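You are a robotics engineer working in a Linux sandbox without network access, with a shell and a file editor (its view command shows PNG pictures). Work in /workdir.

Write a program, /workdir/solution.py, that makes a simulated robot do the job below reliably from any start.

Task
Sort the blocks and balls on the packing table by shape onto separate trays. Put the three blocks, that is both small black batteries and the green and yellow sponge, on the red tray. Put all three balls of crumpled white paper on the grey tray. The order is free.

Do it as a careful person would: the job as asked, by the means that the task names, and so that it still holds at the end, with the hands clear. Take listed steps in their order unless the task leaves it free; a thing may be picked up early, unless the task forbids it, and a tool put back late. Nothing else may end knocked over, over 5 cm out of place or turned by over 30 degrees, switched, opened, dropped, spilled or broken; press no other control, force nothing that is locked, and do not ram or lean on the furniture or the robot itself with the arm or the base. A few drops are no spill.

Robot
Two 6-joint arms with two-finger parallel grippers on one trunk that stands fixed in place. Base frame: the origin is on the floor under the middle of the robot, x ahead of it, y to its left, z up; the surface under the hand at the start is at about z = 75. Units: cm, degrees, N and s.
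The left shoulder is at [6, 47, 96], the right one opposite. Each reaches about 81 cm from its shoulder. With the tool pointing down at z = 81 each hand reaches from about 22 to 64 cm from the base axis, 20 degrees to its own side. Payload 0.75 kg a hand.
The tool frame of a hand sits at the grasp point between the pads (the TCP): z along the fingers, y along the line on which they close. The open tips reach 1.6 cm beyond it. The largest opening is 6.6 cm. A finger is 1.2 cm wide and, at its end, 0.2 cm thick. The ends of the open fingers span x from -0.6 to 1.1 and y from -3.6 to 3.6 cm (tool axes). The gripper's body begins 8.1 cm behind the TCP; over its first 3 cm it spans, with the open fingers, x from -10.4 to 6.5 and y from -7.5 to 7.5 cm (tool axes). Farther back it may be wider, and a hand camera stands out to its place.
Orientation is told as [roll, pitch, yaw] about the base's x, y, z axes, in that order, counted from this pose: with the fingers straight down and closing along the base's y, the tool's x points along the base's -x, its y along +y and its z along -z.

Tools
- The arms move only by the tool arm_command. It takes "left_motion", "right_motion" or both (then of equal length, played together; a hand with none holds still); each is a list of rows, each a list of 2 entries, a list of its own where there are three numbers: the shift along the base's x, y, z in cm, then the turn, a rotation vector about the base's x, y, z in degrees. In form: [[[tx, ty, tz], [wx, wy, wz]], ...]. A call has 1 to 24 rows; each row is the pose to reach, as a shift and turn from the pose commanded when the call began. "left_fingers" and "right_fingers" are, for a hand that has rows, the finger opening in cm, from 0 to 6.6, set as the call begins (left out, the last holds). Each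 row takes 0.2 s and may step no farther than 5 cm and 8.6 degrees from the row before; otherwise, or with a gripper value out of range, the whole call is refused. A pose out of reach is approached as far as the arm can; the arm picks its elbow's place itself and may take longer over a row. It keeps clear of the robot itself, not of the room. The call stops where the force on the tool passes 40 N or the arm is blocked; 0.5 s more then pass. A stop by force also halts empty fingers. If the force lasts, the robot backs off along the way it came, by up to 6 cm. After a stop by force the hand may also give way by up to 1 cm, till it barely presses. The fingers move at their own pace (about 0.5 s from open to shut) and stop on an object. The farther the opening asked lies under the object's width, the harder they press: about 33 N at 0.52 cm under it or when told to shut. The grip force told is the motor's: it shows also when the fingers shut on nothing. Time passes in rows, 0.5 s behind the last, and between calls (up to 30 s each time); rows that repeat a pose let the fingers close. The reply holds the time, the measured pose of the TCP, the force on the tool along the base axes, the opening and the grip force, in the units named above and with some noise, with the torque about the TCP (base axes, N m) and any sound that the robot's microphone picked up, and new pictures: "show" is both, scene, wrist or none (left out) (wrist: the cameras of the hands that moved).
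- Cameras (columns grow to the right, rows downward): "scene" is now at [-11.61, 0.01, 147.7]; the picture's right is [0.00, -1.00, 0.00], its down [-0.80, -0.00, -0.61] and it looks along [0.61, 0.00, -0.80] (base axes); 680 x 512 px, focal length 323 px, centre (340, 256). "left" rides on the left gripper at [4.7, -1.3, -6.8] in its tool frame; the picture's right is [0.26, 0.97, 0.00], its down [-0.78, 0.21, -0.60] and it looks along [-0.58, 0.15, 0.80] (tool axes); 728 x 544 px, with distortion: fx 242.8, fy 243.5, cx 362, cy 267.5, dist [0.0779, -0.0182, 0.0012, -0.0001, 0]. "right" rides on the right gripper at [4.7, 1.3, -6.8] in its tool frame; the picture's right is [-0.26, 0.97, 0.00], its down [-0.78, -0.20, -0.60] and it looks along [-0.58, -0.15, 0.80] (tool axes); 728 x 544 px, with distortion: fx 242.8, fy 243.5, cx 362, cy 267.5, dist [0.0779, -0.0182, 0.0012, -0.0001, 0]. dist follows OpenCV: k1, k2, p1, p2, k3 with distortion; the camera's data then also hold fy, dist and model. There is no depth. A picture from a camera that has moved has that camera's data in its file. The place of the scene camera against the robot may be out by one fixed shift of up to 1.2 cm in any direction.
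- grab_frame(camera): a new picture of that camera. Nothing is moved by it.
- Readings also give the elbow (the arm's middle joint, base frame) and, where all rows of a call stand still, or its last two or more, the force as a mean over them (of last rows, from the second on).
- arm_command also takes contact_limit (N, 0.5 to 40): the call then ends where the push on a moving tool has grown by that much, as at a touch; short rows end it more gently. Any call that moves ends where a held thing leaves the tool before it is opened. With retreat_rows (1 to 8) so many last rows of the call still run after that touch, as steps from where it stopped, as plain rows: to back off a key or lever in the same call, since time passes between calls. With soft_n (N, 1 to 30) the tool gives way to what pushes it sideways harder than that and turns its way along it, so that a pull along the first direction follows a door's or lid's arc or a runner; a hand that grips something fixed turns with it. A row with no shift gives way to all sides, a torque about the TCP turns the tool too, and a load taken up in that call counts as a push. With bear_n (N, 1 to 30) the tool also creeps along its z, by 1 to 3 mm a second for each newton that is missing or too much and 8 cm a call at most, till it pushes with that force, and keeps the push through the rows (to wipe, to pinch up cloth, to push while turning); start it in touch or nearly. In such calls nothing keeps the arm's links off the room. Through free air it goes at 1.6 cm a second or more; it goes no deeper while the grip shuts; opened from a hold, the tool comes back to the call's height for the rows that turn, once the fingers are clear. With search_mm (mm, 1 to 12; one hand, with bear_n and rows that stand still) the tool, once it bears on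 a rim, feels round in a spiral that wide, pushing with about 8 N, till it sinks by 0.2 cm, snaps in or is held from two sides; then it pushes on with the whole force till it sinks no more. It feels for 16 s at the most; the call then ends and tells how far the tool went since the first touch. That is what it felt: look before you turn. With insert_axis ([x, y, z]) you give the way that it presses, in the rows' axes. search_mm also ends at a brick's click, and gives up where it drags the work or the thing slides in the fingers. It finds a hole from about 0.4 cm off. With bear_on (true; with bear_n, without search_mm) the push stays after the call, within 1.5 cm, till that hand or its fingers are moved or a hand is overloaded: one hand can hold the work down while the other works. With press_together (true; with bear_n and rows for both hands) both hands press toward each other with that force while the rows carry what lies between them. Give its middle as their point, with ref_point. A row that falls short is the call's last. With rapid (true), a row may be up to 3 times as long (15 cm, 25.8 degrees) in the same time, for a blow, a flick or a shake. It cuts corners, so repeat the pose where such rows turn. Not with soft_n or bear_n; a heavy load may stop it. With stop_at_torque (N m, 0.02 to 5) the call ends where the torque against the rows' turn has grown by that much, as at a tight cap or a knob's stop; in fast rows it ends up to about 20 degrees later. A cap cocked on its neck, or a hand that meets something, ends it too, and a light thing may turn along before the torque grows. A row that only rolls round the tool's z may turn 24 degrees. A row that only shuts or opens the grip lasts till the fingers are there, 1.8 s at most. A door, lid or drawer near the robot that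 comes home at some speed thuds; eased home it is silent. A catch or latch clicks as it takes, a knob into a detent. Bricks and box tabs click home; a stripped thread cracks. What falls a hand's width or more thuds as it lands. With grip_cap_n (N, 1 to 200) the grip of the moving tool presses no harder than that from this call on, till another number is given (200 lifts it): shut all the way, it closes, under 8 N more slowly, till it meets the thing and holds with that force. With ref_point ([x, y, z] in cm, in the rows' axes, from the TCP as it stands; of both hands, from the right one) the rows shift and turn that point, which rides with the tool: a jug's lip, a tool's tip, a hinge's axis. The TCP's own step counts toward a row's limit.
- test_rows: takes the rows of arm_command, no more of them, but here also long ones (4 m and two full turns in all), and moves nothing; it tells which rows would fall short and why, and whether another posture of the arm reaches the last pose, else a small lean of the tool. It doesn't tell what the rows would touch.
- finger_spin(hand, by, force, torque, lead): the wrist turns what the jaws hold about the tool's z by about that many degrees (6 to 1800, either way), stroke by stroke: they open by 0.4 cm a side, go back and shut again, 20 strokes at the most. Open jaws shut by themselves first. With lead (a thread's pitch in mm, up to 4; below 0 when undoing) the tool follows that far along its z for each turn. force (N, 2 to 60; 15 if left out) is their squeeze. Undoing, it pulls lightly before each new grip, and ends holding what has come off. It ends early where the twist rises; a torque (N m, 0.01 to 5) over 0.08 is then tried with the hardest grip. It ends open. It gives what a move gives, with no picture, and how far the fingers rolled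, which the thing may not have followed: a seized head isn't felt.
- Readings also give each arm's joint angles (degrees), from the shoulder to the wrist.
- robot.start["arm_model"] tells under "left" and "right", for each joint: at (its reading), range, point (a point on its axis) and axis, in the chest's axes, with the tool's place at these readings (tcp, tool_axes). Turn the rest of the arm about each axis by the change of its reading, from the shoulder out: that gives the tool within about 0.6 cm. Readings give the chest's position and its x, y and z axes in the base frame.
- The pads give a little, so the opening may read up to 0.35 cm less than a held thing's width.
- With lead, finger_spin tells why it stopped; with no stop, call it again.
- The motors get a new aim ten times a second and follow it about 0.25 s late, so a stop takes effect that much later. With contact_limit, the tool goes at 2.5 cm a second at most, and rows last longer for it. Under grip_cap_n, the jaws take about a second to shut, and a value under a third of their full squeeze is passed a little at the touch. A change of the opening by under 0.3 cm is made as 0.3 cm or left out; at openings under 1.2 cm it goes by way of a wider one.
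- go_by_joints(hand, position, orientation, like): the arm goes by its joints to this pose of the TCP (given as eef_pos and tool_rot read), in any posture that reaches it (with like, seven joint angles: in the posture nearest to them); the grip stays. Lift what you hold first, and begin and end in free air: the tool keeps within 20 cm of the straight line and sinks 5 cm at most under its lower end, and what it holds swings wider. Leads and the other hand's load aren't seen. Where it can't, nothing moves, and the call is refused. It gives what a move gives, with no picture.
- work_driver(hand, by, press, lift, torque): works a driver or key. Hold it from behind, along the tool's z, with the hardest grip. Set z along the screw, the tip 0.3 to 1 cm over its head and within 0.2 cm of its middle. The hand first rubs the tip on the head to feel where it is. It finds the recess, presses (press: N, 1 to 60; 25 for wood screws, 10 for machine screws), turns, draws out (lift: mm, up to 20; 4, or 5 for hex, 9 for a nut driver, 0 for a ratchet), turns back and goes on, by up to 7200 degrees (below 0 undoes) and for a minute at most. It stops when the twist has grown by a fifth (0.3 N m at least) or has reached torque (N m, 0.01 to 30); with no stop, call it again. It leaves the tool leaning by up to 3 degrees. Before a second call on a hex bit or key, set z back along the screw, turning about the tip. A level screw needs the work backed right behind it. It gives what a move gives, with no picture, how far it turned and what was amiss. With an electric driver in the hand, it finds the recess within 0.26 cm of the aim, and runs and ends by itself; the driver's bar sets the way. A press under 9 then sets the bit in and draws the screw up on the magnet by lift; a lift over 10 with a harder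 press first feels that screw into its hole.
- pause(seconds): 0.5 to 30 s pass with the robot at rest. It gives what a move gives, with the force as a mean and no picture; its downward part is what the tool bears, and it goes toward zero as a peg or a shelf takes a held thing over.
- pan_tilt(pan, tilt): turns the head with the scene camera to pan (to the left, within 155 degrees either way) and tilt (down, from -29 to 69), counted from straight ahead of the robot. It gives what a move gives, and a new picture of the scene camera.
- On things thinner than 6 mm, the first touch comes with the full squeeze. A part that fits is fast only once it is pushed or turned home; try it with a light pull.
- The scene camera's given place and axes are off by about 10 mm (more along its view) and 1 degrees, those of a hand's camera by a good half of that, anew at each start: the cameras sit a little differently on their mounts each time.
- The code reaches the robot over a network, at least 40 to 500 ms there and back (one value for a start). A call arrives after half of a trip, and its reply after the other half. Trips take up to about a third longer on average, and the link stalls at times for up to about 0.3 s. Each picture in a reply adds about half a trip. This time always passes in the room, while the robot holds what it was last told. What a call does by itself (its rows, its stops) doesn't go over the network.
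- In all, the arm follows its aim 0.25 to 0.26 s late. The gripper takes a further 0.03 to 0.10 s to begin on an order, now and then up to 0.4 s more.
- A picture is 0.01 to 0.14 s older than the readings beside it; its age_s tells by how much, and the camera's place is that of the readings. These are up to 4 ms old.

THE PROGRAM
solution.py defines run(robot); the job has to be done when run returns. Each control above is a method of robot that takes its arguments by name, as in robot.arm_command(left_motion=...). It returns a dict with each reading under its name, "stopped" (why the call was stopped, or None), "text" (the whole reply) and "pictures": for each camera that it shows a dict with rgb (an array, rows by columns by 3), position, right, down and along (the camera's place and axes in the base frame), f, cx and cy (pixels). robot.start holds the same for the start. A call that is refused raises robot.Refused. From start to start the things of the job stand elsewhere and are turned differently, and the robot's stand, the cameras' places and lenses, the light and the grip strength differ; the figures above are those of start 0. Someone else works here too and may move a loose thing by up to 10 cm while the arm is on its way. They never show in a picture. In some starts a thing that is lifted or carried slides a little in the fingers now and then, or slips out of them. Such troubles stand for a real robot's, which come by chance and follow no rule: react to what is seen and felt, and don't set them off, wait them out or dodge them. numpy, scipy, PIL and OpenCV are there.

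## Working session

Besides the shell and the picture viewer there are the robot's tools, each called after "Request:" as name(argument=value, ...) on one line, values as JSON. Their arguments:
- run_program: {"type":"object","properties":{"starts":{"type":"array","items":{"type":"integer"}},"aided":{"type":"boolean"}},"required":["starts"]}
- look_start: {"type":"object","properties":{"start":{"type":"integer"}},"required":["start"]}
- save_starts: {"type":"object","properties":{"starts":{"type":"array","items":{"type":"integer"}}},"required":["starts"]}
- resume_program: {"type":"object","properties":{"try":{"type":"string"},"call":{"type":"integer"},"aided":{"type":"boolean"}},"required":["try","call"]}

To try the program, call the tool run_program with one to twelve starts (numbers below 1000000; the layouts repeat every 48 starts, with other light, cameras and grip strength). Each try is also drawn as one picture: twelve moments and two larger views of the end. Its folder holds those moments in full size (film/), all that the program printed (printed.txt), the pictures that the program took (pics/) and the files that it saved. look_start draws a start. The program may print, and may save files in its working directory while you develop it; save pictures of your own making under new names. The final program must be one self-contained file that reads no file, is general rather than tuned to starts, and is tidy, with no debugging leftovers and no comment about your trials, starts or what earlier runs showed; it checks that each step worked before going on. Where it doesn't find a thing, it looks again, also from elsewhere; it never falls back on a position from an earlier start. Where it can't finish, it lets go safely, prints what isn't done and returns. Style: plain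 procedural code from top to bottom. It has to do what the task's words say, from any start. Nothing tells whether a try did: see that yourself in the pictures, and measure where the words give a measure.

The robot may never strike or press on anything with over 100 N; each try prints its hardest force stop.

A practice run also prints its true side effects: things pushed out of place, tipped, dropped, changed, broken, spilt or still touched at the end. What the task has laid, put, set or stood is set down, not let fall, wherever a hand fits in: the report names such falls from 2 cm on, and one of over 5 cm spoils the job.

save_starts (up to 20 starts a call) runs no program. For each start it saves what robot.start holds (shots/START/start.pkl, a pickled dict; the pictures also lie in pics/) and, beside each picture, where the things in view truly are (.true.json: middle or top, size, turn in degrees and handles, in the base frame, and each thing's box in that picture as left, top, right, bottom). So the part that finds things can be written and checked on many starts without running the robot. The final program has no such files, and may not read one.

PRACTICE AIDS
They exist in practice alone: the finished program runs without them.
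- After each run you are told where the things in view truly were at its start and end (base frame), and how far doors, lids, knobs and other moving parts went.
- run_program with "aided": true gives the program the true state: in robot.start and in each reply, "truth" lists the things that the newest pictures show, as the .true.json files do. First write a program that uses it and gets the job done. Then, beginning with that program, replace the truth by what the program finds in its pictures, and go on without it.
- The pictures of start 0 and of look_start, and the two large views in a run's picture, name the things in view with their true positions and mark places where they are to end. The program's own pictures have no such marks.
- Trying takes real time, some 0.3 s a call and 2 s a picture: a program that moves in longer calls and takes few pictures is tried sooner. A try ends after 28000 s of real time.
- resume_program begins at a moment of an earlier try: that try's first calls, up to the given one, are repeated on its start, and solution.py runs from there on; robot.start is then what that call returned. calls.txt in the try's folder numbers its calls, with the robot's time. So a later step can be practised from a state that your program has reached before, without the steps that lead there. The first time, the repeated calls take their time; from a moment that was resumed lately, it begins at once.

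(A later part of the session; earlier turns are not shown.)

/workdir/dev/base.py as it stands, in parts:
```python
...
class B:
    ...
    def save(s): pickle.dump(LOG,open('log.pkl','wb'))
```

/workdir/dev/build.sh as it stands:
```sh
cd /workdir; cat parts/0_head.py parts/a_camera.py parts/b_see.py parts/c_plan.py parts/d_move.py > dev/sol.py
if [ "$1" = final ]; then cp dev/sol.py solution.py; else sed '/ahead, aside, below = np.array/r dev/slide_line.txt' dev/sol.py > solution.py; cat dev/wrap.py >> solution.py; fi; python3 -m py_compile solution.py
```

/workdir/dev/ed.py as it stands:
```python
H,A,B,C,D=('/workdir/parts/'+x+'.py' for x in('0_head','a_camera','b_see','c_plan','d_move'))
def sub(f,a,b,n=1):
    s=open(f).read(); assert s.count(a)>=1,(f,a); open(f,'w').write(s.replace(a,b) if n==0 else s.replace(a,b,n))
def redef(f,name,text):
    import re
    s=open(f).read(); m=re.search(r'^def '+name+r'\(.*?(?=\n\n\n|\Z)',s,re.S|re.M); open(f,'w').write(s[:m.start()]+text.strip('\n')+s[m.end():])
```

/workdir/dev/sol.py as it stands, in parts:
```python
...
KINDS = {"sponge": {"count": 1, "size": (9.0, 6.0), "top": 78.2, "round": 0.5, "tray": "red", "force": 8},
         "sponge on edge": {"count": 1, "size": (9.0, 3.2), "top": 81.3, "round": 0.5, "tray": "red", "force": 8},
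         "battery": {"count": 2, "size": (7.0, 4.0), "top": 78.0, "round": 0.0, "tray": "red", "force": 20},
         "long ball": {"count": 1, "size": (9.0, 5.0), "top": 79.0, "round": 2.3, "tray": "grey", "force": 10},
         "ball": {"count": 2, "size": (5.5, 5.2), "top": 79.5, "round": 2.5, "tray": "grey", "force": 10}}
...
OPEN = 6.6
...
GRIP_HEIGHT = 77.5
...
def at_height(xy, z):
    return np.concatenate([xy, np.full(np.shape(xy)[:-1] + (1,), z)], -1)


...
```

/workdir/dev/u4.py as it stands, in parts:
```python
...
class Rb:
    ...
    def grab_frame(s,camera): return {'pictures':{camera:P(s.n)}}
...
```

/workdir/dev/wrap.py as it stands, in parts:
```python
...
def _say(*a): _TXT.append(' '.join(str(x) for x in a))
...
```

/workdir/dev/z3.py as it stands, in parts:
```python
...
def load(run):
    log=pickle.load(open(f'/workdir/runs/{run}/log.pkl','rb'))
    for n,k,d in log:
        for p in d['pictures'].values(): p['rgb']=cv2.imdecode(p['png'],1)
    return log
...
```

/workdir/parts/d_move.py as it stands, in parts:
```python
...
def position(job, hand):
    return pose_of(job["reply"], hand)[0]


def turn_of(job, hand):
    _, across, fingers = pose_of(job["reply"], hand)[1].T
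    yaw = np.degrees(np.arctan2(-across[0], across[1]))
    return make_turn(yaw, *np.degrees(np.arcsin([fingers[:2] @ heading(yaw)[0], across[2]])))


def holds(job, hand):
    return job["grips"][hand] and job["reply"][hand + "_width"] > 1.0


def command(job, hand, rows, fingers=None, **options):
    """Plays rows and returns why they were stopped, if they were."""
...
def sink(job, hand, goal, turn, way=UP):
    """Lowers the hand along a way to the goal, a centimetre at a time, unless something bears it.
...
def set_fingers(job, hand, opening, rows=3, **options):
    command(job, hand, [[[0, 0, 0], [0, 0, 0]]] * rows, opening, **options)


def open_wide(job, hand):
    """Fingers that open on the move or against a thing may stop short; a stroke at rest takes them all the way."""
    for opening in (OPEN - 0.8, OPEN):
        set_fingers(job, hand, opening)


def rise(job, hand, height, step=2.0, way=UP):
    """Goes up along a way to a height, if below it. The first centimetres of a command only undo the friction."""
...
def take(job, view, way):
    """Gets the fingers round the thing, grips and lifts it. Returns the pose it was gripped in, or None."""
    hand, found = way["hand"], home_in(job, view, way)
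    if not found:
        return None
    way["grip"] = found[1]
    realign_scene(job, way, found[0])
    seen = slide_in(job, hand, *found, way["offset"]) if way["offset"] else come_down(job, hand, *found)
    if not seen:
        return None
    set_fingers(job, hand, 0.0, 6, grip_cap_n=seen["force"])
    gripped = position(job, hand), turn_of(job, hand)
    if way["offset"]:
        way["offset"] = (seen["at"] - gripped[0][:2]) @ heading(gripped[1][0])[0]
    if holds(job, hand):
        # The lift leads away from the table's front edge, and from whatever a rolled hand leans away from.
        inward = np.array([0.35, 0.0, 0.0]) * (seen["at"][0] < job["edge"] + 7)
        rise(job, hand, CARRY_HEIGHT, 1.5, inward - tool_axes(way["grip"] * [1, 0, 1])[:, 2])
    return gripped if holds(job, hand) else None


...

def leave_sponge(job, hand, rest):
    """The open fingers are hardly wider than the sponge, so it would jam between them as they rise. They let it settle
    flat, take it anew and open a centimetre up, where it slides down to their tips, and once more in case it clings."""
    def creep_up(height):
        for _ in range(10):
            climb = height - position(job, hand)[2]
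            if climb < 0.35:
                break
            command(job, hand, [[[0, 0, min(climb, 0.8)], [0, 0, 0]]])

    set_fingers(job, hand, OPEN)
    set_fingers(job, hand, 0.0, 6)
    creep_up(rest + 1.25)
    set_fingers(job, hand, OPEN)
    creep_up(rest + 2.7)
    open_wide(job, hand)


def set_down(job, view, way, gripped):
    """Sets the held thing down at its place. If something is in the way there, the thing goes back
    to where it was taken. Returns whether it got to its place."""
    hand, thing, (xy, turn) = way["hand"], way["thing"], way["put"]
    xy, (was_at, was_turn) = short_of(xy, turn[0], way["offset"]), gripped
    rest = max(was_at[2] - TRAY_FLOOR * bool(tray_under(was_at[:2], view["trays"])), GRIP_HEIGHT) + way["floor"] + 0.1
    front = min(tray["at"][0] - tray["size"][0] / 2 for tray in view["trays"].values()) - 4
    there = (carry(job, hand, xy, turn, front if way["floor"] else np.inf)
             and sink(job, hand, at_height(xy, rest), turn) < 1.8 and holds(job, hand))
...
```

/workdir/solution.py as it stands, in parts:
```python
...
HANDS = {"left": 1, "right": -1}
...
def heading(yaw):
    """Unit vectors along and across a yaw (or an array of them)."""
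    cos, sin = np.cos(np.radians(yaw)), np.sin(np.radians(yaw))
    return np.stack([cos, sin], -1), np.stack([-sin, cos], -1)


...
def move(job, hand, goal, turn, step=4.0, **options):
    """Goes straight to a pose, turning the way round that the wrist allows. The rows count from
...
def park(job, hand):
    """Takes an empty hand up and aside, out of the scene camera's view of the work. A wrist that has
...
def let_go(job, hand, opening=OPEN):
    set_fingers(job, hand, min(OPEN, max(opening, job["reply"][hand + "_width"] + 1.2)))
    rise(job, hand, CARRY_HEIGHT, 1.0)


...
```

View /tmp/a.png

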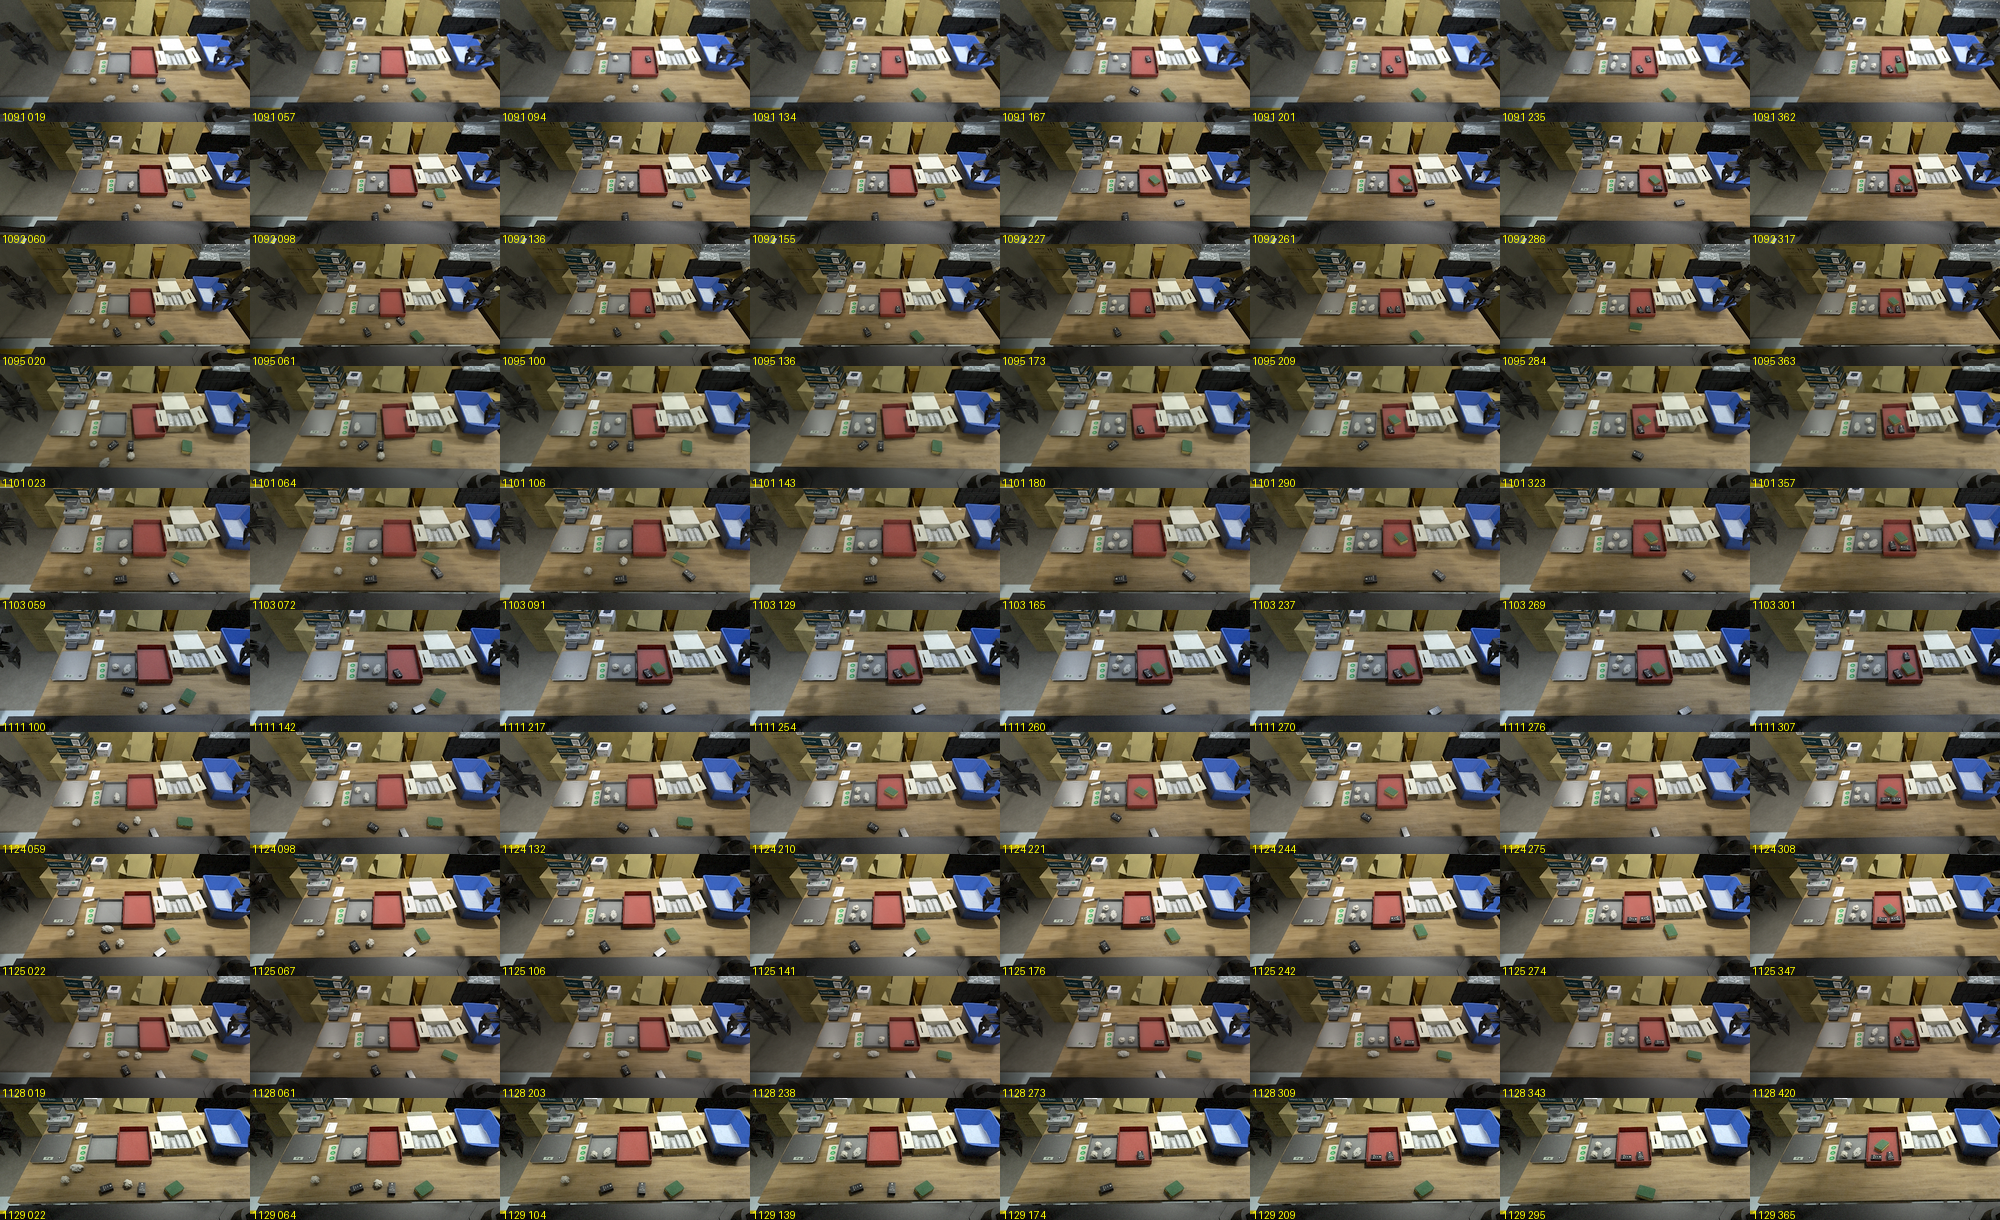

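```bash
cd /workdir && ls old13 && python3 - <<'E'
import sys; sys.path.insert(0,'dev')
from ed import *
redef(D,'leave_sponge','''
def leave_sponge(job, hand, rest):
    """The open fingers are hardly wider than the sponge, so it would jam between them as they rise. They let it settle
    flat, take it anew and open a centimetre up, where it slides down to their tips, and once more in case it clings.
    Then they shut just above it: if they find it there, it has come along and is set down again."""
    def creep_up(height):
        for _ in range(12):
            climb = height - position(job, hand)[2]
            if climb < 0.35:
                break
            command(job, hand, [[[0, 0, min(climb, 0.8)], [0, 0, 0]]])

    for _ in range(4):
        if holds(job, hand):
            set_fingers(job, hand, OPEN)
            set_fingers(job, hand, 0.0, 6)
            creep_up(rest + 1.25)
            set_fingers(job, hand, OPEN)
            creep_up(rest + 2.7)
            open_wide(job, hand)
        creep_up(rest + 4.5)
        set_fingers(job, hand, 0.0, 7, grip_cap_n=KINDS["sponge"]["force"])
        if not holds(job, hand):
            break
        sink(job, hand, at_height(position(job, hand)[:2], rest), turn_of(job, hand))
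''')
sub(D,'''    if not seen:
        return None
    set_fingers(job, hand, 0.0, 6, grip''','''    if not seen:
        if way["thing"]["kind"] == "sponge":
            leave_sponge(job, hand, GRIP_HEIGHT)
        return None
    set_fingers(job, hand, 0.0, 6, grip''')
E
sh dev/build.sh
```

```text
parts
solution.py
```

Request:
run_program(starts=[1108], aided=true)

```text
start 1108: the program ran to its end; ended at 484 s after 336 calls; force stops 0; side effects: none; picture: runs/092_start1108/film.png
truly, at the start (base frame, cm): printer battery middle [33.8, -16.2, 76.5], turned 10.0 degrees; red tray top [65.0, 0.0, 75.3], turned -90.0 degrees; printer battery middle [40.9, 8.3, 76.5], turned -11.0 degrees; sponge middle [39.7, -31.2, 76.6]; crumpled wrapper middle [46.5, 24.8, 77.0], turned -94.0 degrees; grey tray top [63.0, 21.5, 75.4], turned -90.0 degrees; paper ball middle [28.8, 3.3, 77.2], turned -174.0 degrees; paper ball middle [43.5, 46.2, 77.2], turned -78.0 degrees; green pass sticker middle [55.0, 35.1, 75.1], turned -90.0 degrees
truly, at the end (base frame, cm): printer battery middle [57.0, -0.6, 76.9], turned -78.0 degrees; red tray top [65.6, 2.3, 75.3], turned -91.0 degrees; printer battery middle [55.1, 7.4, 76.9], turned -2.0 degrees; sponge middle [63.0, 6.3, 77.0]; crumpled wrapper middle [59.4, 20.0, 77.4], turned -14.0 degrees; grey tray top [63.5, 23.4, 75.4], turned -91.0 degrees; paper ball middle [58.5, 28.3, 77.7], turned -162.0 degrees; paper ball middle [65.6, 27.9, 77.7], turned -118.0 degrees; green pass sticker middle [55.0, 35.4, 75.1], turned -91.0 degrees; mailer box right flap middle [66.7, -42.4, 82.6], turned to 152.0 degrees (shut 0.0, open 180.0); parcel scale middle [64.5, 56.5, 75.9], turned -90.0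 degrees; green pass sticker middle [60.0, 35.7, 75.1], turned -81.0 degrees; sticker sheet middle [60.0, 35.7, 75.0], turned -87.0 degrees
truly, parts that move: mailer box right flap turns from 0 (shut) to 180 (open) degrees: 152 at the start, 152 to 152 on the way, 152 at the end; mailer box left flap turns from 0 (shut) to 180 (open) degrees: 180.1 at the start, 180.1 to 180.1 on the way, 180.1 at the end; parcel scale tare button slides from 0 (shut) to 2 (open) mm: -0 at the start, -0 to -0 on the way, -0 at the end
Done: the blocks are on the red tray, the balls on the grey tray.
```

```bash
cd /workdir && d=runs/092_start1108; grep -E "^(SURVEY|PLAN|SET_DOWN|TAKE|ALIGN|REALIGN)" $d/trace.txt | cut -c1-170; python3 - <<'E'
import pickle,numpy as np
L=pickle.load(open('/workdir/runs/092_start1108/log.pkl','rb'))
last=None
for i,(n,k,d) in enumerate(L):
    for t in d.get('truth',[]):
        if t['name']=='red tray' and 'centre' in t:
            c=np.round(t['centre'],1).tolist()
            if c!=last: print(i,n,c)
            last=c; break
E
```

```text
SURVEY ({'red': [66.4, 4.1, 1.3], 'grey': [64.3, 26.6, 1.4]}, 10, 'todo', ['sponge[40.8, -28.14]y-51 s4.0 v1.00 c70/4', 'ball[28.94, 6.26]y-3 s4.0 v1.00 c20/4', 'battery[
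ALIGN_SCENE (True, [-1.78, -2.92])
SURVEY ({'red': [64.6, 1.1, 1.4], 'grey': [62.6, 23.7, 1.4]}, 10, 'todo', ['sponge[39.01, -31.08]y-51 s4.0 v0.99 c70/4', 'ball[27.16, 3.33]y-6 s4.0 v0.99 c20/4', 'battery
PLAN ball[42.07, 48.01]y52 s4.0 v0.99 c19/7 left via=None o0 cost 0.7 grip [382.0, 4.0, 0.0] put [64.0, 27.2] [-14.0, 16.0, 0.0]
REALIGN_SCENE ([-0.61, -4.84], [-1.2, -3.88], [64.59, 26.27])
TAKE ([43.33, 46.15, 77.08], [22.0, 4.0, 0.0])
SET_DOWN True
SURVEY ({'red': [65.2, 0.2, 1.2], 'grey': [63.1, 22.7, 1.5]}, 10, 'todo', ['sponge[39.6, -32.06]y-51 s4.0 v1.00 c70/4', 'ball[27.73, 2.38]y-7 s4.0 v0.99 c20/4', 'battery[
PLAN long ball[46.05, 24.91]y82 s4.0 v0.97 c40/4 left via=None o0 cost 1.7 grip [262.0, 10.0, 10.0] put [58.4, 18.4] [-14.0, 12.0, 0.0]
REALIGN_SCENE ([-0.93, -3.46], [-0.93, -3.46], [58.7, 18.83])
TAKE ([46.41, 25.22, 77.51], [-96.0, 10.0, 10.0])
SET_DOWN True
SURVEY ({'red': [65.4, 0.6, 1.2], 'grey': [63.6, 23.1, 0.7]}, 10, 'todo', ['sponge[39.87, -31.59]y-51 s4.0 v1.00 c70/4', 'ball[27.99, 2.81]y-8 s4.0 v1.00 c20/4', 'battery
PLAN ball[27.99, 2.81]y-8 s4.0 v1.00 c20/4 left via=None o0 cost 0.1 grip [322.0, 0.0, 0.0] put [57.4, 26.6] [-29.0, 0.0, 0.0]
REALIGN_SCENE ([-0.24, -2.29], [-0.77, -3.19], [57.55, 26.82])
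TAKE ([28.76, 3.89, 76.93], [-40.0, -0.0, 0.0])
SET_DOWN True
SURVEY ({'red': [65.6, 0.8, 1.1], 'grey': [63.8, 23.4, 0.7]}, 10, 'todo', ['sponge[40.06, -31.36]y-51 s4.0 v1.00 c70/4', 'battery[33.68, -16.39]y-79 s4.0 v0.99 c37/3', 'b
PLAN battery[33.68, -16.39]y-79 s4.0 v0.99 c37/3 right via=None o0 cost 5.9 grip [101.0, 24.0, 0.0] put [55.2, -3.2] [16.0, 30.0, 0.0]
REALIGN_SCENE ([-0.54, -3.21], [-0.61, -3.21], [55.33, -3.22])
TAKE ([33.61, -16.86, 77.08], [102.0, 24.0, 0.0])
SET_DOWN True
SURVEY ({'red': [65.7, 0.8, 1.1], 'grey': [63.9, 23.4, 0.9]}, 10, 'todo', ['sponge[40.22, -31.39]y-52 s4.0 v0.99 c70/4', 'battery[40.83, 8.43]y78 s4.0 v1.00 c38/3'], 'don
PLAN battery[40.83, 8.43]y78 s4.0 v1.00 c38/3 left via=None o0 cost 6.8 grip [258.0, 24.0, 0.0] put [54.4, 5.9] [-89.0, 30.0, 0.0]
REALIGN_SCENE ([-0.57, -2.76], [-0.59, -3.06], [54.43, 6.07])
TAKE ([40.86, 8.95, 77.0], [-100.0, 24.0, -0.0])
SET_DOWN True
SURVEY ({'red': [65.8, 0.9, 1.0], 'grey': [63.9, 23.5, 0.8]}, 10, 'todo', ['sponge[40.19, -31.21]y-51 s4.0 v0.99 c69/4'], 'done', ['battery[57.04, -1.91]y14 s4.0 v0.97 c3
PLAN sponge[40.19, -31.21]y-51 s4.0 v0.99 c69/4 right via=('right', 2.4) o2.4 cost 2.2 grip [-51.0, 0.0, 0.0] put [28.0, -6.0] [75.0, 0.0, 0.0]
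REALIGN_SCENE ([-1.04, -2.8], [-0.61, -2.92], [27.98, -5.86])
TAKE ([38.36, -29.34, 77.66], [-55.0, -0.0, 0.0])
SET_DOWN True
SURVEY ({'red': [65.8, 1.1, 1.3], 'grey': [63.9, 23.7, 1.0]}, 10, 'todo', ['sponge[27.59, -6.39]y72 s4.0 v0.99 c71/8'], 'done', ['battery[57.0, -1.73]y13 s4.0 v0.98 c30/5
PLAN sponge[27.59, -6.39]y72 s4.0 v0.99 c71/8 left via=None o2.4 cost 18.9 grip [252.0, 28.0, 0.0] put [63.6, 5.7] [-29.0, 34.0, 0.0]
REALIGN_SCENE ([-0.3, -2.47], [-0.59, -2.86], [63.64, 5.73])
TAKE ([28.77, -4.33, 77.33], [-107.0, 28.0, -0.0])
SET_DOWN True
SURVEY ({'red': [66.4, 3.5, 0.0], 'grey': [64.5, 25.8, -0.0]}, 10, 'todo', [], 'done', ['sponge[63.94, 7.37]y-23 s4.0 v0.99 c62/5', 'battery[56.08, 8.44]y87 s4.0 v0.99 c3
5 arm_command [65.0, 0.0, 77.5]
312 arm_command [65.5, 1.7, 77.5]
320 arm_command [65.7, 2.3, 77.5]
321 arm_command [65.6, 2.3, 77.5]
```

```bash
cd /workdir && d=runs/092_start1108; awk '/^TAKE \(\[28.77/{p=1} p' $d/trace.txt | cut -c1-200 | head -70
```

```text
TAKE ([28.77, -4.33, 77.33], [-107.0, 28.0, -0.0])
  #300 l 12 [12.4, 11.5, -0.0]  -> [44.73, 7.17, 87.14] [-29.0, 34.0, 3.0] F [-3.0, 4.0, -5.0] w 4.32 5.1  
WATCH [47.4, 5.3, 86.6] top 88.4 corners z [85.6, 87.6, 87.6, 85.6]
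  #301 l 9 [16.1, 0.1, -1.8]  -> [60.89, 7.13, 86.42] [-29.0, 35.0, -0.0] F [-17.0, 13.0, 2.0] w 4.32 5.6  
WATCH [63.7, 5.3, 86.0] top 88.0 corners z [85.0, 86.8, 87.0, 85.3]
CARRY True
  #302 l 3 [-0.1, 0.2, -1.0]  -> [60.91, 7.25, 85.57] [-29.0, 34.0, -0.0] F [-18.0, 14.0, 0.0] w 4.32 5.0  
WATCH [63.7, 5.4, 85.1] top 87.1 corners z [84.0, 85.9, 86.2, 84.3]
  #303 l 3 [-0.1, 0.0, -1.0]  -> [60.94, 7.38, 84.72] [-29.0, 34.0, -0.0] F [-6.0, 5.0, 5.0] w 4.32 4.4  
WATCH [63.8, 5.6, 84.2] top 86.2 corners z [83.1, 85.1, 85.3, 83.4]
  #304 l 3 [-0.1, -0.1, -1.0]  -> [60.92, 7.28, 83.97] [-28.0, 34.0, -0.0] F [5.0, -3.0, 6.0] w 4.32 4.7  
WATCH [63.8, 5.5, 83.5] top 85.5 corners z [82.4, 84.4, 84.6, 82.7]
  #305 l 3 [-0.1, 0.0, -1.0]  -> [60.7, 7.33, 82.64] [-29.0, 34.0, 0.0] F [-11.0, 8.0, 4.0] w 4.32 4.6  
WATCH [63.5, 5.5, 82.1] top 84.0 corners z [81.0, 83.0, 83.2, 81.2]
  #306 l 3 [0.1, -0.0, -1.0]  -> [60.9, 7.19, 81.98] [-29.0, 35.0, 0.0] F [3.0, -2.0, 6.0] w 4.32 4.8  
WATCH [63.7, 5.4, 81.5] top 83.5 corners z [80.5, 82.4, 82.6, 80.7]
  #307 l 3 [-0.1, 0.1, -1.0]  -> [60.76, 7.29, 80.91] [-29.0, 34.0, 0.0] F [2.0, -2.0, 6.0] w 4.32 4.5  
WATCH [63.6, 5.5, 80.4] top 82.4 corners z [79.3, 81.3, 81.5, 79.6]
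  #308 l 3 [0.0, -0.0, -1.0]  -> [60.6, 7.37, 79.82] [-29.0, 34.0, 0.0] F [-19.0, 14.0, 8.0] w 4.21 4.1  
WATCH [63.4, 5.5, 79.3] top 81.2 corners z [78.2, 80.2, 80.4, 78.4]
  #309 l 3 [0.2, -0.1, -1.0]  -> [60.94, 6.94, 79.39] [-29.0, 35.0, -0.0] F [-6.0, 4.0, 7.0] w 4.03 5.5  
WATCH [63.8, 5.1, 79.0] top 81.0 corners z [77.9, 79.8, 80.0, 78.2]
  #310 l 3 [-0.1, 0.3, -1.0]  -> [60.99, 6.89, 79.23] [-29.0, 35.0, 0.0] F [-16.0, 12.0, 10.0] w 3.87 4.6  
WATCH [63.8, 5.0, 78.8] top 80.8 corners z [77.8, 79.6, 79.8, 78.0]
  #311 l 3 [-0.2, 0.4, -1.0]  -> [61.0, 6.87, 79.18] [-29.0, 35.0, -0.0] F [2.0, -5.0, 14.0] w 3.74 5.0  
WATCH [63.8, 5.0, 78.7] top 80.7 corners z [77.7, 79.5, 79.8, 77.9]
SINK 1.23
  #312 l 3 [0.0, 0.0, 0.0] {'left_fingers': 6.6} -> [60.95, 6.96, 78.85] [-29.0, 35.0, -0.0] F [-3.0, -1.0, 13.0] w 6.57 0.1  
WATCH [63.7, 5.0, 77.0] top 78.6 corners z [75.7, 78.3, 78.3, 78.3]
  #313 l 6 [0.0, 0.0, 0.0] {'left_fingers': 0.0} -> [60.85, 7.32, 78.09] [-28.0, 34.0, -1.0] F [-8.0, 3.0, 9.0] w 3.94 5.0  
WATCH [63.8, 5.2, 77.0] top 78.9 corners z [76.0, 75.7, 75.8, 76.1]
  #314 l 1 [0.0, 0.0, 0.8]  -> [60.74, 7.42, 78.04] [-28.0, 33.0, -0.0] F [3.0, -4.0, 5.0] w 3.8 5.6  
WATCH [63.7, 5.2, 77.1] top 79.1 corners z [76.2, 75.7, 75.8, 76.3]
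  #315 l 1 [0.0, 0.0, 0.8]  -> [60.64, 7.5, 78.02] [-28.0, 33.0, -0.0] F [7.0, -8.0, 1.0] w 3.78 5.0  
WATCH [63.6, 5.3, 77.1] top 79.2 corners z [76.4, 75.6, 75.7, 76.5]
  #316 l 1 [0.0, 0.0, 0.8]  -> [60.51, 7.57, 78.1] [-28.0, 32.0, -0.0] F [16.0, -13.0, -2.0] w 3.8 5.6  
WATCH [63.6, 5.4, 77.2] top 79.4 corners z [76.6, 75.6, 75.7, 76.7]
  #317 l 1 [0.0, 0.0, 0.8]  -> [60.38, 7.78, 78.37] [-28.0, 32.0, -0.0] F [20.0, -16.0, -4.0] w 3.78 5.1  
WATCH [63.5, 5.6, 77.3] top 79.5 corners z [76.6, 75.6, 75.7, 76.7]
  #318 l 1 [0.0, 0.0, 0.8]  -> [60.29, 7.97, 78.77] [-28.0, 31.0, -0.0] F [22.0, -17.0, -6.0] w 3.48 4.9  
WATCH [63.3, 5.8, 77.3] top 79.3 corners z [76.3, 75.8, 76.0, 76.5]
  #319 l 1 [0.0, 0.0, 0.4]  -> [60.21, 8.05, 78.92] [-28.0, 31.0, -0.0] F [15.0, -13.0, -7.0] w 3.35 4.9  
WATCH [63.2, 6.0, 77.3] top 79.3 corners z [76.4, 75.9, 76.0, 76.5]
  #320 l 3 [0.0, 0.0, 0.0] {'left_fingers': 6.6} -> [60.08, 7.88, 78.97] [-28.0, 31.0, -0.0] F [-4.0, 4.0, 0.0] w 6.6 0.1  
WATCH [63.1, 6.2, 77.0] top 78.6 corners z [75.7, 75.8, 78.3, 78.3]
  #321 l 1 [0.0, 0.0, 0.8]  -> [59.92, 8.06, 79.01] [-28.0, 30.0, 0.0] F [19.0, -16.0, -6.0] w 6.59 0.1  
WATCH [63.0, 6.2, 77.0] top 78.6 corners z [77.1, 78.3, 77.1, 75.7]
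  #322 l 1 [0.0, 0.0, 0.8]  -> [59.96, 8.16, 79.54] [-28.0, 30.0, 0.0] F [13.0, -10.0, -9.0] w 6.6 0.1  
WATCH [63.0, 6.2, 77.0] top 78.6 corners z [77.1, 78.3, 75.7, 75.7]
  #323 l 1 [0.0, 0.0, 0.8]  -> [59.91, 8.28, 80.09] [-28.0, 30.0, 0.0] F [4.0, -3.0, -9.0] w 6.6 0.0  
WATCH [63.0, 6.3, 77.0] top 78.6 corners z [75.7, 77.1, 75.7, 75.7]
  #324 l 1 [0.0, 0.0, 0.6]  -> [59.91, 8.3, 80.55] [-28.0, 29.0, 0.0] F [-1.0, 0.0, -9.0] w 6.6 0.1  
WATCH [63.0, 6.3, 77.0] top 78.6 corners z [75.7, 77.1, 75.7, 75.7]
  #325 l 3 [0.0, 0.0, 0.0] {'left_fingers': 5.8} -> [59.98, 8.33, 80.88] [-28.0, 29.0, 0.0] F [2.0, -2.0, -7.0] w 5.69 0.0  
WATCH [63.0, 6.3, 77.0] top 78.6 corners z [75.7, 77.1, 75.7, 75.7]
  #326 l 3 [0.0, 0.0, 0.0] {'left_fingers': 6.6} -> [60.0, 8.33, 80.92] [-28.0, 30.0, 0.0] F [-3.0, 3.0, -1.0] w 6.6 0.1  
WATCH [63.0, 6.3, 77.0] top 78.6 corners z [75.7, 77.1, 75.7, 75.7]
  #327 l 1 [0.0, 0.0, 0.8]  -> [59.97, 8.31, 81.43] [-28.0, 29.0, 0.0] F [14.0, -12.0, -7.0] w 6.6 0.0  
WATCH [63.0, 6.3, 77.0] top 78.6 corners z [75.7, 77.1, 75.7, 75.7]
  #328 l 1 [0.0, 0.0, 0.8]  -> [60.0, 8.25, 82.05] [-28.0, 29.0, 0.0] F [-1.0, 1.0, -10.0] w 6.6 0.1  
WATCH [63.0, 6.3, 77.0] top 78.6 corners z [75.7, 77.1, 75.7, 75.7]
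  #329 l 1 [0.0, 0.0, 0.4]  -> [60.09, 8.28, 82.55] [-28.0, 29.0, 0.0] F [2.0, -2.0, -10.0] w 6.6 0.1  
WATCH [63.0, 6.3, 77.0] top 78.6 corners z [75.7, 77.1, 75.7, 75.7]
  #330 l 7 [0.0, 0.0, 0.0] {'grip_cap_n': 8, 'left_fingers': 0.0} -> [60.26, 8.22, 83.16] [-28.0, 30.0, 0.0] F [17.0, -13.0, -5.0] w 0.0 0.2  
WATCH [63.0, 6.3, 77.0] top 78.6 corners z [75.7, 77.1, 75.7, 75.7]
  #331 l 3 [0.0, 0.0, 0.0] {'left_fingers': 6.6} -> [60.27, 8.23, 83.19] [-28.0, 30.0, 0.0] F [-1.0, 0.0, 0.0] w 6.6 0.0  
WATCH [63.0, 6.3, 77.0] top 78.6 corners z [75.7, 77.1, 75.7, 75.7]
  #332 l 3 [0.0, 0.0, 2.8]  -> [60.22, 8.24, 85.29] [-28.0, 29.0, 0.0] F [-1.0, 0.0, -9.0] w 6.6 0.2  
WATCH [63.0, 6.3, 77.0] top 78.6 corners z [75.7, 77.1, 75.7, 75.7]
SET_DOWN True
```

```bash
cd /workdir && sh dev/build.sh && cat > dev/h_wedge.py <<'E'

def _run(robot):
    job={"robot":robot,"reply":robot.start,"grips":dict.fromkeys(HANDS,False),"watch":True}
    robot.grab_frame(camera="left")
    leave_sponge(job,"left",GRIP_HEIGHT)
    robot.grab_frame(camera="left")
    let_go(job,"left")
    robot.grab_frame(camera="left")
    park(job,"left")
    robot.grab_frame(camera="scene")
E
cat dev/h_wedge.py >> solution.py
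```

```text
(no output)
```

Request:
resume_program(try="090_start1108", call=339, aided=true)

```text
start 1108: the program ran to its end; ended at 462 s after 14 calls; force stops 0; side effects: none; picture: runs/093_start1108/film.png
truly, at the start (base frame, cm): printer battery middle [33.8, -16.2, 76.5], turned 10.0 degrees; red tray top [65.0, 0.0, 75.3], turned -90.0 degrees; printer battery middle [40.9, 8.3, 76.5], turned -11.0 degrees; sponge middle [39.7, -31.2, 76.6]; crumpled wrapper middle [46.5, 24.8, 77.0], turned -94.0 degrees; grey tray top [63.0, 21.5, 75.4], turned -90.0 degrees; paper ball middle [28.8, 3.3, 77.2], turned -174.0 degrees; paper ball middle [43.5, 46.2, 77.2], turned -78.0 degrees; green pass sticker middle [55.0, 35.1, 75.1], turned -90.0 degrees
truly, at the end (base frame, cm): printer battery middle [55.3, -2.9, 76.9], turned -76.0 degrees; red tray top [65.0, 0.0, 75.3], turned -90.0 degrees; printer battery middle [54.3, 5.8, 76.9], turned 1.0 degrees; sponge middle [26.9, -6.7, 76.6]; crumpled wrapper middle [59.0, 18.3, 77.4], turned -12.0 degrees; grey tray top [63.0, 21.5, 75.4], turned -90.0 degrees; paper ball middle [57.7, 26.5, 77.7], turned -164.0 degrees; paper ball middle [65.5, 25.6, 77.7], turned -123.0 degrees; green pass sticker middle [55.0, 35.1, 75.1], turned -90.0 degrees; mailer box right flap middle [66.7, -42.4, 82.6], turned to 152.0 degrees (shut 0.0, open 180.0); parcel scale middle [64.5, 56.5, 75.9], turned -90.0 degrees; green pass sticker middle [60.0, 35.5, 75.1], turned -80.0 degrees; sticker sheet middle [60.0, 35.5, 75.0], turned -86.0 degrees
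truly, parts that move: mailer box right flap turns from 0 (shut) to 180 (open) degrees: 152 at the start, 152 to 152 on the way, 152 at the end; mailer box left flap turns from 0 (shut) to 180 (open) degrees: 180.1 at the start, 180.1 to 180.1 on the way, 180.1 at the end
```

```bash
cd /workdir && cut -c1-170 runs/093_start1108/trace.txt; python3 - <<'E'
from PIL import Image
import glob
fs=sorted(glob.glob('/workdir/runs/093_start1108/pics/*.png'))[-4:]
out=Image.new('RGB',(380*4,284))
for i,f in enumerate(fs): out.paste(Image.open(f).convert('RGB').resize((380,284)).point(lambda v:int(255*(v/255)**0.7)),(380*i,0))
out.save('/tmp/a.png'); print(fs)
E
```

```text
  #1 grab_frame {'camera': 'left'}
  #2 l 1 [0.0, 0.0, 0.8]  -> [27.92, -3.01, 79.42] [-106.0, 30.0, 0.0] F [8.0, -16.0, -10.0] w 6.57 0.0  
WATCH [26.9, -6.7, 76.6] top 78.2 corners z [77.9, 75.3, 75.3, 77.9]
  #3 l 1 [0.0, 0.0, 0.8]  -> [27.9, -2.88, 79.99] [-106.0, 30.0, -0.0] F [5.0, -8.0, -10.0] w 6.57 0.1  
WATCH [26.9, -6.7, 76.6] top 78.2 corners z [76.7, 75.3, 75.3, 75.3]
  #4 l 1 [0.0, 0.0, 0.8]  -> [27.84, -2.82, 80.65] [-106.0, 30.0, -0.0] F [2.0, -3.0, -10.0] w 6.57 0.1  
WATCH [26.9, -6.7, 76.6] top 78.2 corners z [76.7, 75.3, 75.3, 75.3]
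  #5 l 1 [0.0, 0.0, 0.8]  -> [27.82, -2.75, 81.42] [-106.0, 30.0, -0.0] F [0.0, -2.0, -10.0] w 6.57 0.0  
WATCH [26.9, -6.7, 76.6] top 78.2 corners z [76.7, 75.3, 75.3, 75.3]
  #6 l 1 [0.0, 0.0, 0.6]  -> [27.86, -2.74, 81.91] [-106.0, 30.0, -1.0] F [-1.0, 2.0, -10.0] w 6.57 0.0  
WATCH [26.9, -6.7, 76.6] top 78.2 corners z [76.7, 75.3, 75.3, 75.3]
  #7 l 7 [0.0, 0.0, 0.0] {'grip_cap_n': 8, 'left_fingers': 0.0} -> [27.97, -2.94, 82.42] [-106.0, 30.0, -0.0] F [2.0, -2.0, -8.0] w 0.0 0.0  
WATCH [26.9, -6.7, 76.6] top 78.2 corners z [76.7, 75.3, 75.3, 75.3]
  #8 grab_frame {'camera': 'left'}
  #9 l 3 [0.0, 0.0, 0.0] {'left_fingers': 6.6} -> [27.92, -2.97, 82.46] [-107.0, 30.0, -0.0] F [0.0, 1.0, 1.0] w 6.59 0.0  
WATCH [26.9, -6.7, 76.6] top 78.2 corners z [76.7, 75.3, 75.3, 75.3]
  #10 l 4 [0.0, 0.0, 3.5]  -> [27.93, -2.92, 85.47] [-106.0, 30.0, -0.0] F [-1.0, 1.0, -10.0] w 6.59 0.1  
WATCH [26.9, -6.7, 76.6] top 78.2 corners z [76.7, 75.3, 75.3, 75.3]
  #11 grab_frame {'camera': 'left'}
  #12 l 2 [0.0, 0.0, 2.5]  -> [27.96, -2.97, 87.93] [-106.0, 30.0, -0.0] F [-0.0, 1.0, -9.0] w 6.59 0.1  
WATCH [26.9, -6.7, 76.6] top 78.2 corners z [76.7, 75.3, 75.3, 75.3]
  #13 l 16 [5.0, 55.0, 15.1] {'left_fingers': 6.6} -> [33.06, 51.06, 105.79] [-2.0, 2.0, 2.0] F [-11.0, -2.0, -8.0] w 6.59 0.1  
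WATCH [26.9, -6.7, 76.6] top 78.2 corners z [76.7, 75.3, 75.3, 75.3]
  #14 grab_frame {'camera': 'scene'}
['/workdir/runs/093_start1108/pics/381_left.png', '/workdir/runs/093_start1108/pics/388_left.png', '/workdir/runs/093_start1108/pics/391_left.png', '/workdir/runs/093_start1108/pics/395_scene.png']
```

View /tmp/a.png

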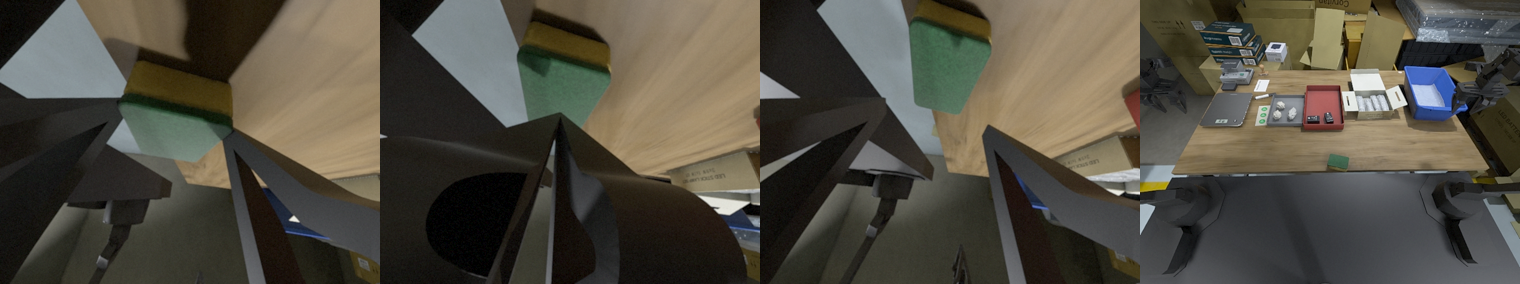

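```bash
cd /workdir && sh dev/build.sh && cat > dev/h_wedge.py <<'E'

def _run(robot):
    job={"robot":robot,"reply":robot.start,"grips":dict.fromkeys(HANDS,False),"watch":True}
    robot.grab_frame(camera="left")
    command(job,"left",[[[0,0,1.9*(i+1)],[0,0,0]] for i in range(2)])
    robot.grab_frame(camera="left")
    leave_sponge(job,"left",GRIP_HEIGHT)
    let_go(job,"left")
    robot.grab_frame(camera="left")
    park(job,"left")
    robot.grab_frame(camera="scene")
E
cat dev/h_wedge.py >> solution.py
```

```text
(no output)
```

Request:
resume_program(try="090_start1108", call=339, aided=true)

```text
start 1108: the program ran to its end; ended at 458 s after 10 calls; force stops 0; side effects: none; picture: runs/094_start1108/film.png
truly, at the start (base frame, cm): printer battery middle [33.8, -16.2, 76.5], turned 10.0 degrees; red tray top [65.0, 0.0, 75.3], turned -90.0 degrees; printer battery middle [40.9, 8.3, 76.5], turned -11.0 degrees; sponge middle [39.7, -31.2, 76.6]; crumpled wrapper middle [46.5, 24.8, 77.0], turned -94.0 degrees; grey tray top [63.0, 21.5, 75.4], turned -90.0 degrees; paper ball middle [28.8, 3.3, 77.2], turned -174.0 degrees; paper ball middle [43.5, 46.2, 77.2], turned -78.0 degrees; green pass sticker middle [55.0, 35.1, 75.1], turned -90.0 degrees
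truly, at the end (base frame, cm): printer battery middle [55.3, -2.9, 76.9], turned -76.0 degrees; red tray top [65.0, 0.0, 75.3], turned -90.0 degrees; printer battery middle [54.3, 5.8, 76.9], turned 1.0 degrees; sponge middle [28.5, -6.3, 76.6]; crumpled wrapper middle [59.0, 18.3, 77.4], turned -12.0 degrees; grey tray top [63.0, 21.5, 75.4], turned -90.0 degrees; paper ball middle [57.7, 26.5, 77.7], turned -164.0 degrees; paper ball middle [65.5, 25.6, 77.7], turned -123.0 degrees; green pass sticker middle [55.0, 35.1, 75.1], turned -90.0 degrees; mailer box right flap middle [66.7, -42.4, 82.6], turned to 152.0 degrees (shut 0.0, open 180.0); parcel scale middle [64.5, 56.5, 75.9], turned -90.0 degrees; green pass sticker middle [60.0, 35.5, 75.1], turned -80.0 degrees; sticker sheet middle [60.0, 35.5, 75.0], turned -86.0 degrees
truly, parts that move: mailer box left flap turns from 0 (shut) to 180 (open) degrees: 180.1 at the start, 180.1 to 180.1 on the way, 180.1 at the end; mailer box right flap turns from 0 (shut) to 180 (open) degrees: 152 at the start, 152 to 152 on the way, 152 at the end
```

```bash
cd /workdir && cut -c1-150 runs/094_start1108/trace.txt
```

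```text
  #1 grab_frame {'camera': 'left'}
  #2 l 2 [0.0, 0.0, 3.8]  -> [27.82, -2.85, 82.06] [-106.0, 30.0, -0.0] F [1.0, -4.0, -9.0] w 6.57 0.0  
WATCH [26.4, -6.2, 77.9] top 80.7 corners z [79.1, 78.2, 76.6, 77.5]
  #3 grab_frame {'camera': 'left'}
  #4 l 7 [0.0, 0.0, 0.0] {'grip_cap_n': 8, 'left_fingers': 0.0} -> [27.84, -2.83, 82.35] [-106.0, 30.0, -0.0] F [-0.0, -2.0, -2.0] w 0.1 7.6  
WATCH [28.7, -6.8, 77.9] top 80.9 corners z [78.7, 78.4, 77.1, 77.5]
  #5 l 3 [0.0, 0.0, 0.0] {'left_fingers': 6.6} -> [27.81, -2.92, 82.46] [-106.0, 30.0, -0.0] F [7.0, -12.0, -6.0] w 6.6 0.0  
WATCH [28.5, -6.3, 76.6] top 78.2 corners z [77.9, 75.3, 77.9, 75.3]
  #6 l 4 [0.0, 0.0, 3.5]  -> [27.83, -2.91, 85.43] [-106.0, 30.0, -1.0] F [-1.0, -0.0, -10.0] w 6.6 0.1  
WATCH [28.5, -6.3, 76.6] top 78.2 corners z [77.9, 75.3, 77.9, 75.3]
  #7 grab_frame {'camera': 'left'}
  #8 l 2 [0.0, 0.0, 2.6]  -> [27.93, -3.08, 88.04] [-106.0, 30.0, -1.0] F [-1.0, 0.0, -9.0] w 6.6 0.0  
WATCH [28.5, -6.3, 76.6] top 78.2 corners z [77.9, 75.3, 77.9, 75.3]
  #9 l 16 [5.1, 55.1, 15.0] {'left_fingers': 6.6} -> [33.15, 51.08, 105.69] [-1.0, 2.0, 2.0] F [-12.0, -2.0, -9.0] w 6.6 0.1  
WATCH [28.5, -6.3, 76.6] top 78.2 corners z [77.9, 75.3, 77.9, 75.3]
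  #10 grab_frame {'camera': 'scene'}
```

```bash
cd /workdir && sh dev/build.sh && cat > dev/h_wedge.py <<'E'

def _run(robot):
    job={"robot":robot,"reply":robot.start,"grips":dict.fromkeys(HANDS,False),"watch":True}
    robot.grab_frame(camera="left")
    t=turn_of(job,"left")
    set_fingers(job,"left",0.0,6,grip_cap_n=8)
    set_fingers(job,"left",OPEN)
    move(job,"left",at_height(position(job,"left")[:2]+1.5*heading(t[0])[0],77.3),t,0.6)
    set_fingers(job,"left",0.0,6,grip_cap_n=8)
    rise(job,"left",82.3,1.5)
    job["grips"]["left"]=False
    _say("---- as if it clung")
    leave_sponge(job,"left",GRIP_HEIGHT)
    let_go(job,"left")
    park(job,"left")
    robot.grab_frame(camera="scene")
E
cat dev/h_wedge.py >> solution.py
```

```text
(no output)
```

Request:
resume_program(try="090_start1108", call=339, aided=true)

```text
start 1108: the program ran to its end; ended at 471 s after 14 calls; force stops 0; side effects: none; picture: runs/095_start1108/film.png
truly, at the start (base frame, cm): printer battery middle [33.8, -16.2, 76.5], turned 10.0 degrees; red tray top [65.0, 0.0, 75.3], turned -90.0 degrees; printer battery middle [40.9, 8.3, 76.5], turned -11.0 degrees; sponge middle [39.7, -31.2, 76.6]; crumpled wrapper middle [46.5, 24.8, 77.0], turned -94.0 degrees; grey tray top [63.0, 21.5, 75.4], turned -90.0 degrees; paper ball middle [28.8, 3.3, 77.2], turned -174.0 degrees; paper ball middle [43.5, 46.2, 77.2], turned -78.0 degrees; green pass sticker middle [55.0, 35.1, 75.1], turned -90.0 degrees
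truly, at the end (base frame, cm): printer battery middle [55.3, -2.9, 76.9], turned -76.0 degrees; red tray top [65.0, 0.0, 75.3], turned -90.0 degrees; printer battery middle [54.3, 5.8, 76.9], turned 1.0 degrees; sponge middle [29.2, -7.2, 76.6]; crumpled wrapper middle [59.0, 18.3, 77.4], turned -12.0 degrees; grey tray top [63.0, 21.5, 75.4], turned -90.0 degrees; paper ball middle [57.7, 26.5, 77.7], turned -164.0 degrees; paper ball middle [65.5, 25.6, 77.7], turned -123.0 degrees; mailer box right flap middle [66.7, -42.4, 82.6], turned to 152.0 degrees (shut 0.0, open 180.0); green pass sticker middle [55.0, 35.1, 75.1], turned -90.0 degrees; parcel scale middle [64.5, 56.5, 75.9], turned -90.0 degrees; green pass sticker middle [60.0, 35.5, 75.1], turned -80.0 degrees; sticker sheet middle [60.0, 35.5, 75.0], turned -86.0 degrees
truly, parts that move: mailer box left flap turns from 0 (shut) to 180 (open) degrees: 180.1 at the start, 180.1 to 180.1 on the way, 180.1 at the end; mailer box right flap turns from 0 (shut) to 180 (open) degrees: 152 at the start, 152 to 152 on the way, 152 at the end
```

```bash
cd /workdir && sed -E 's/ corners z.*//; s/ F \[[^]]*\]//' runs/095_start1108/trace.txt | paste -sd' ' | sed 's/  #/\n#/g' | cut -c1-170
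```

```text
#1 grab_frame {'camera': 'left'} 
#2 l 6 [0.0, 0.0, 0.0] {'grip_cap_n': 8, 'left_fingers': 0.0} -> [27.98, -2.93, 78.94] [-106.0, 30.0, 0.0] w 2.96 4.9   WATCH [27.0, -6.7, 76.7] top 78.5 
#3 l 3 [0.0, 0.0, 0.0] {'left_fingers': 6.6} -> [27.94, -2.95, 78.98] [-106.0, 30.0, 0.0] w 6.57 0.0   WATCH [27.0, -6.8, 76.6] top 78.2 
#4 l 4 [-0.4, -1.4, -1.7]  -> [27.75, -4.3, 78.94] [-106.0, 31.0, 1.0] w 6.57 0.0   WATCH [27.1, -7.0, 76.6] top 78.2 
#5 l 6 [0.0, 0.0, 0.0] {'grip_cap_n': 8, 'left_fingers': 0.0} -> [27.82, -4.61, 79.03] [-106.0, 31.0, 1.0] w 2.96 5.2   WATCH [27.2, -7.2, 76.7] top 78.4 
#6 l 3 [0.0, 0.0, 3.3]  -> [27.42, -4.03, 79.79] [-106.0, 29.0, -1.0] w 2.17 3.8   WATCH [27.0, -6.7, 76.9] top 79.1 
#7 l 2 [0.0, 0.0, 2.5]  -> [27.41, -4.11, 82.23] [-106.0, 29.0, -1.0] w 0.0 4.5 stopped in row 2 (left hand): the held thing left the tool; the commanded pose is now the 
#8 l 7 [0.0, 0.0, 0.0] {'grip_cap_n': 8, 'left_fingers': 0.0} -> [27.41, -4.1, 82.21] [-106.0, 29.0, -1.0] w 0.0 4.7   WATCH [29.2, -7.2, 76.6] top 78.2 
#9 l 3 [0.0, 0.0, 0.0] {'left_fingers': 6.6} -> [27.34, -4.03, 82.18] [-106.0, 29.0, -1.0] w 6.59 0.1   WATCH [29.2, -7.2, 76.6] top 78.2 
#10 l 4 [0.0, 0.0, 3.8]  -> [27.24, -3.63, 84.11] [-106.0, 28.0, -2.0] w 6.59 0.0   WATCH [29.2, -7.2, 76.6] top 78.2 
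#11 l 2 [0.0, 0.0, 1.9]  -> [27.27, -3.78, 85.92] [-106.0, 28.0, -2.0] w 6.59 0.0   WATCH [29.2, -7.2, 76.6] top 78.2 
#12 l 2 [0.0, 0.0, 2.1]  -> [27.35, -3.92, 88.06] [-106.0, 28.0, -2.0] w 6.59 0.0   WATCH [29.2, -7.2, 76.6] top 78.2 
#13 l 16 [5.6, 55.9, 14.9] {'left_fingers': 6.6} -> [33.02, 51.18, 105.83] [-1.0, 2.0, 2.0] w 6.59 0.0   WATCH [29.2, -7.2, 76.6] top 78.2 
#14 grab_frame {'camera': 'scene'}
```

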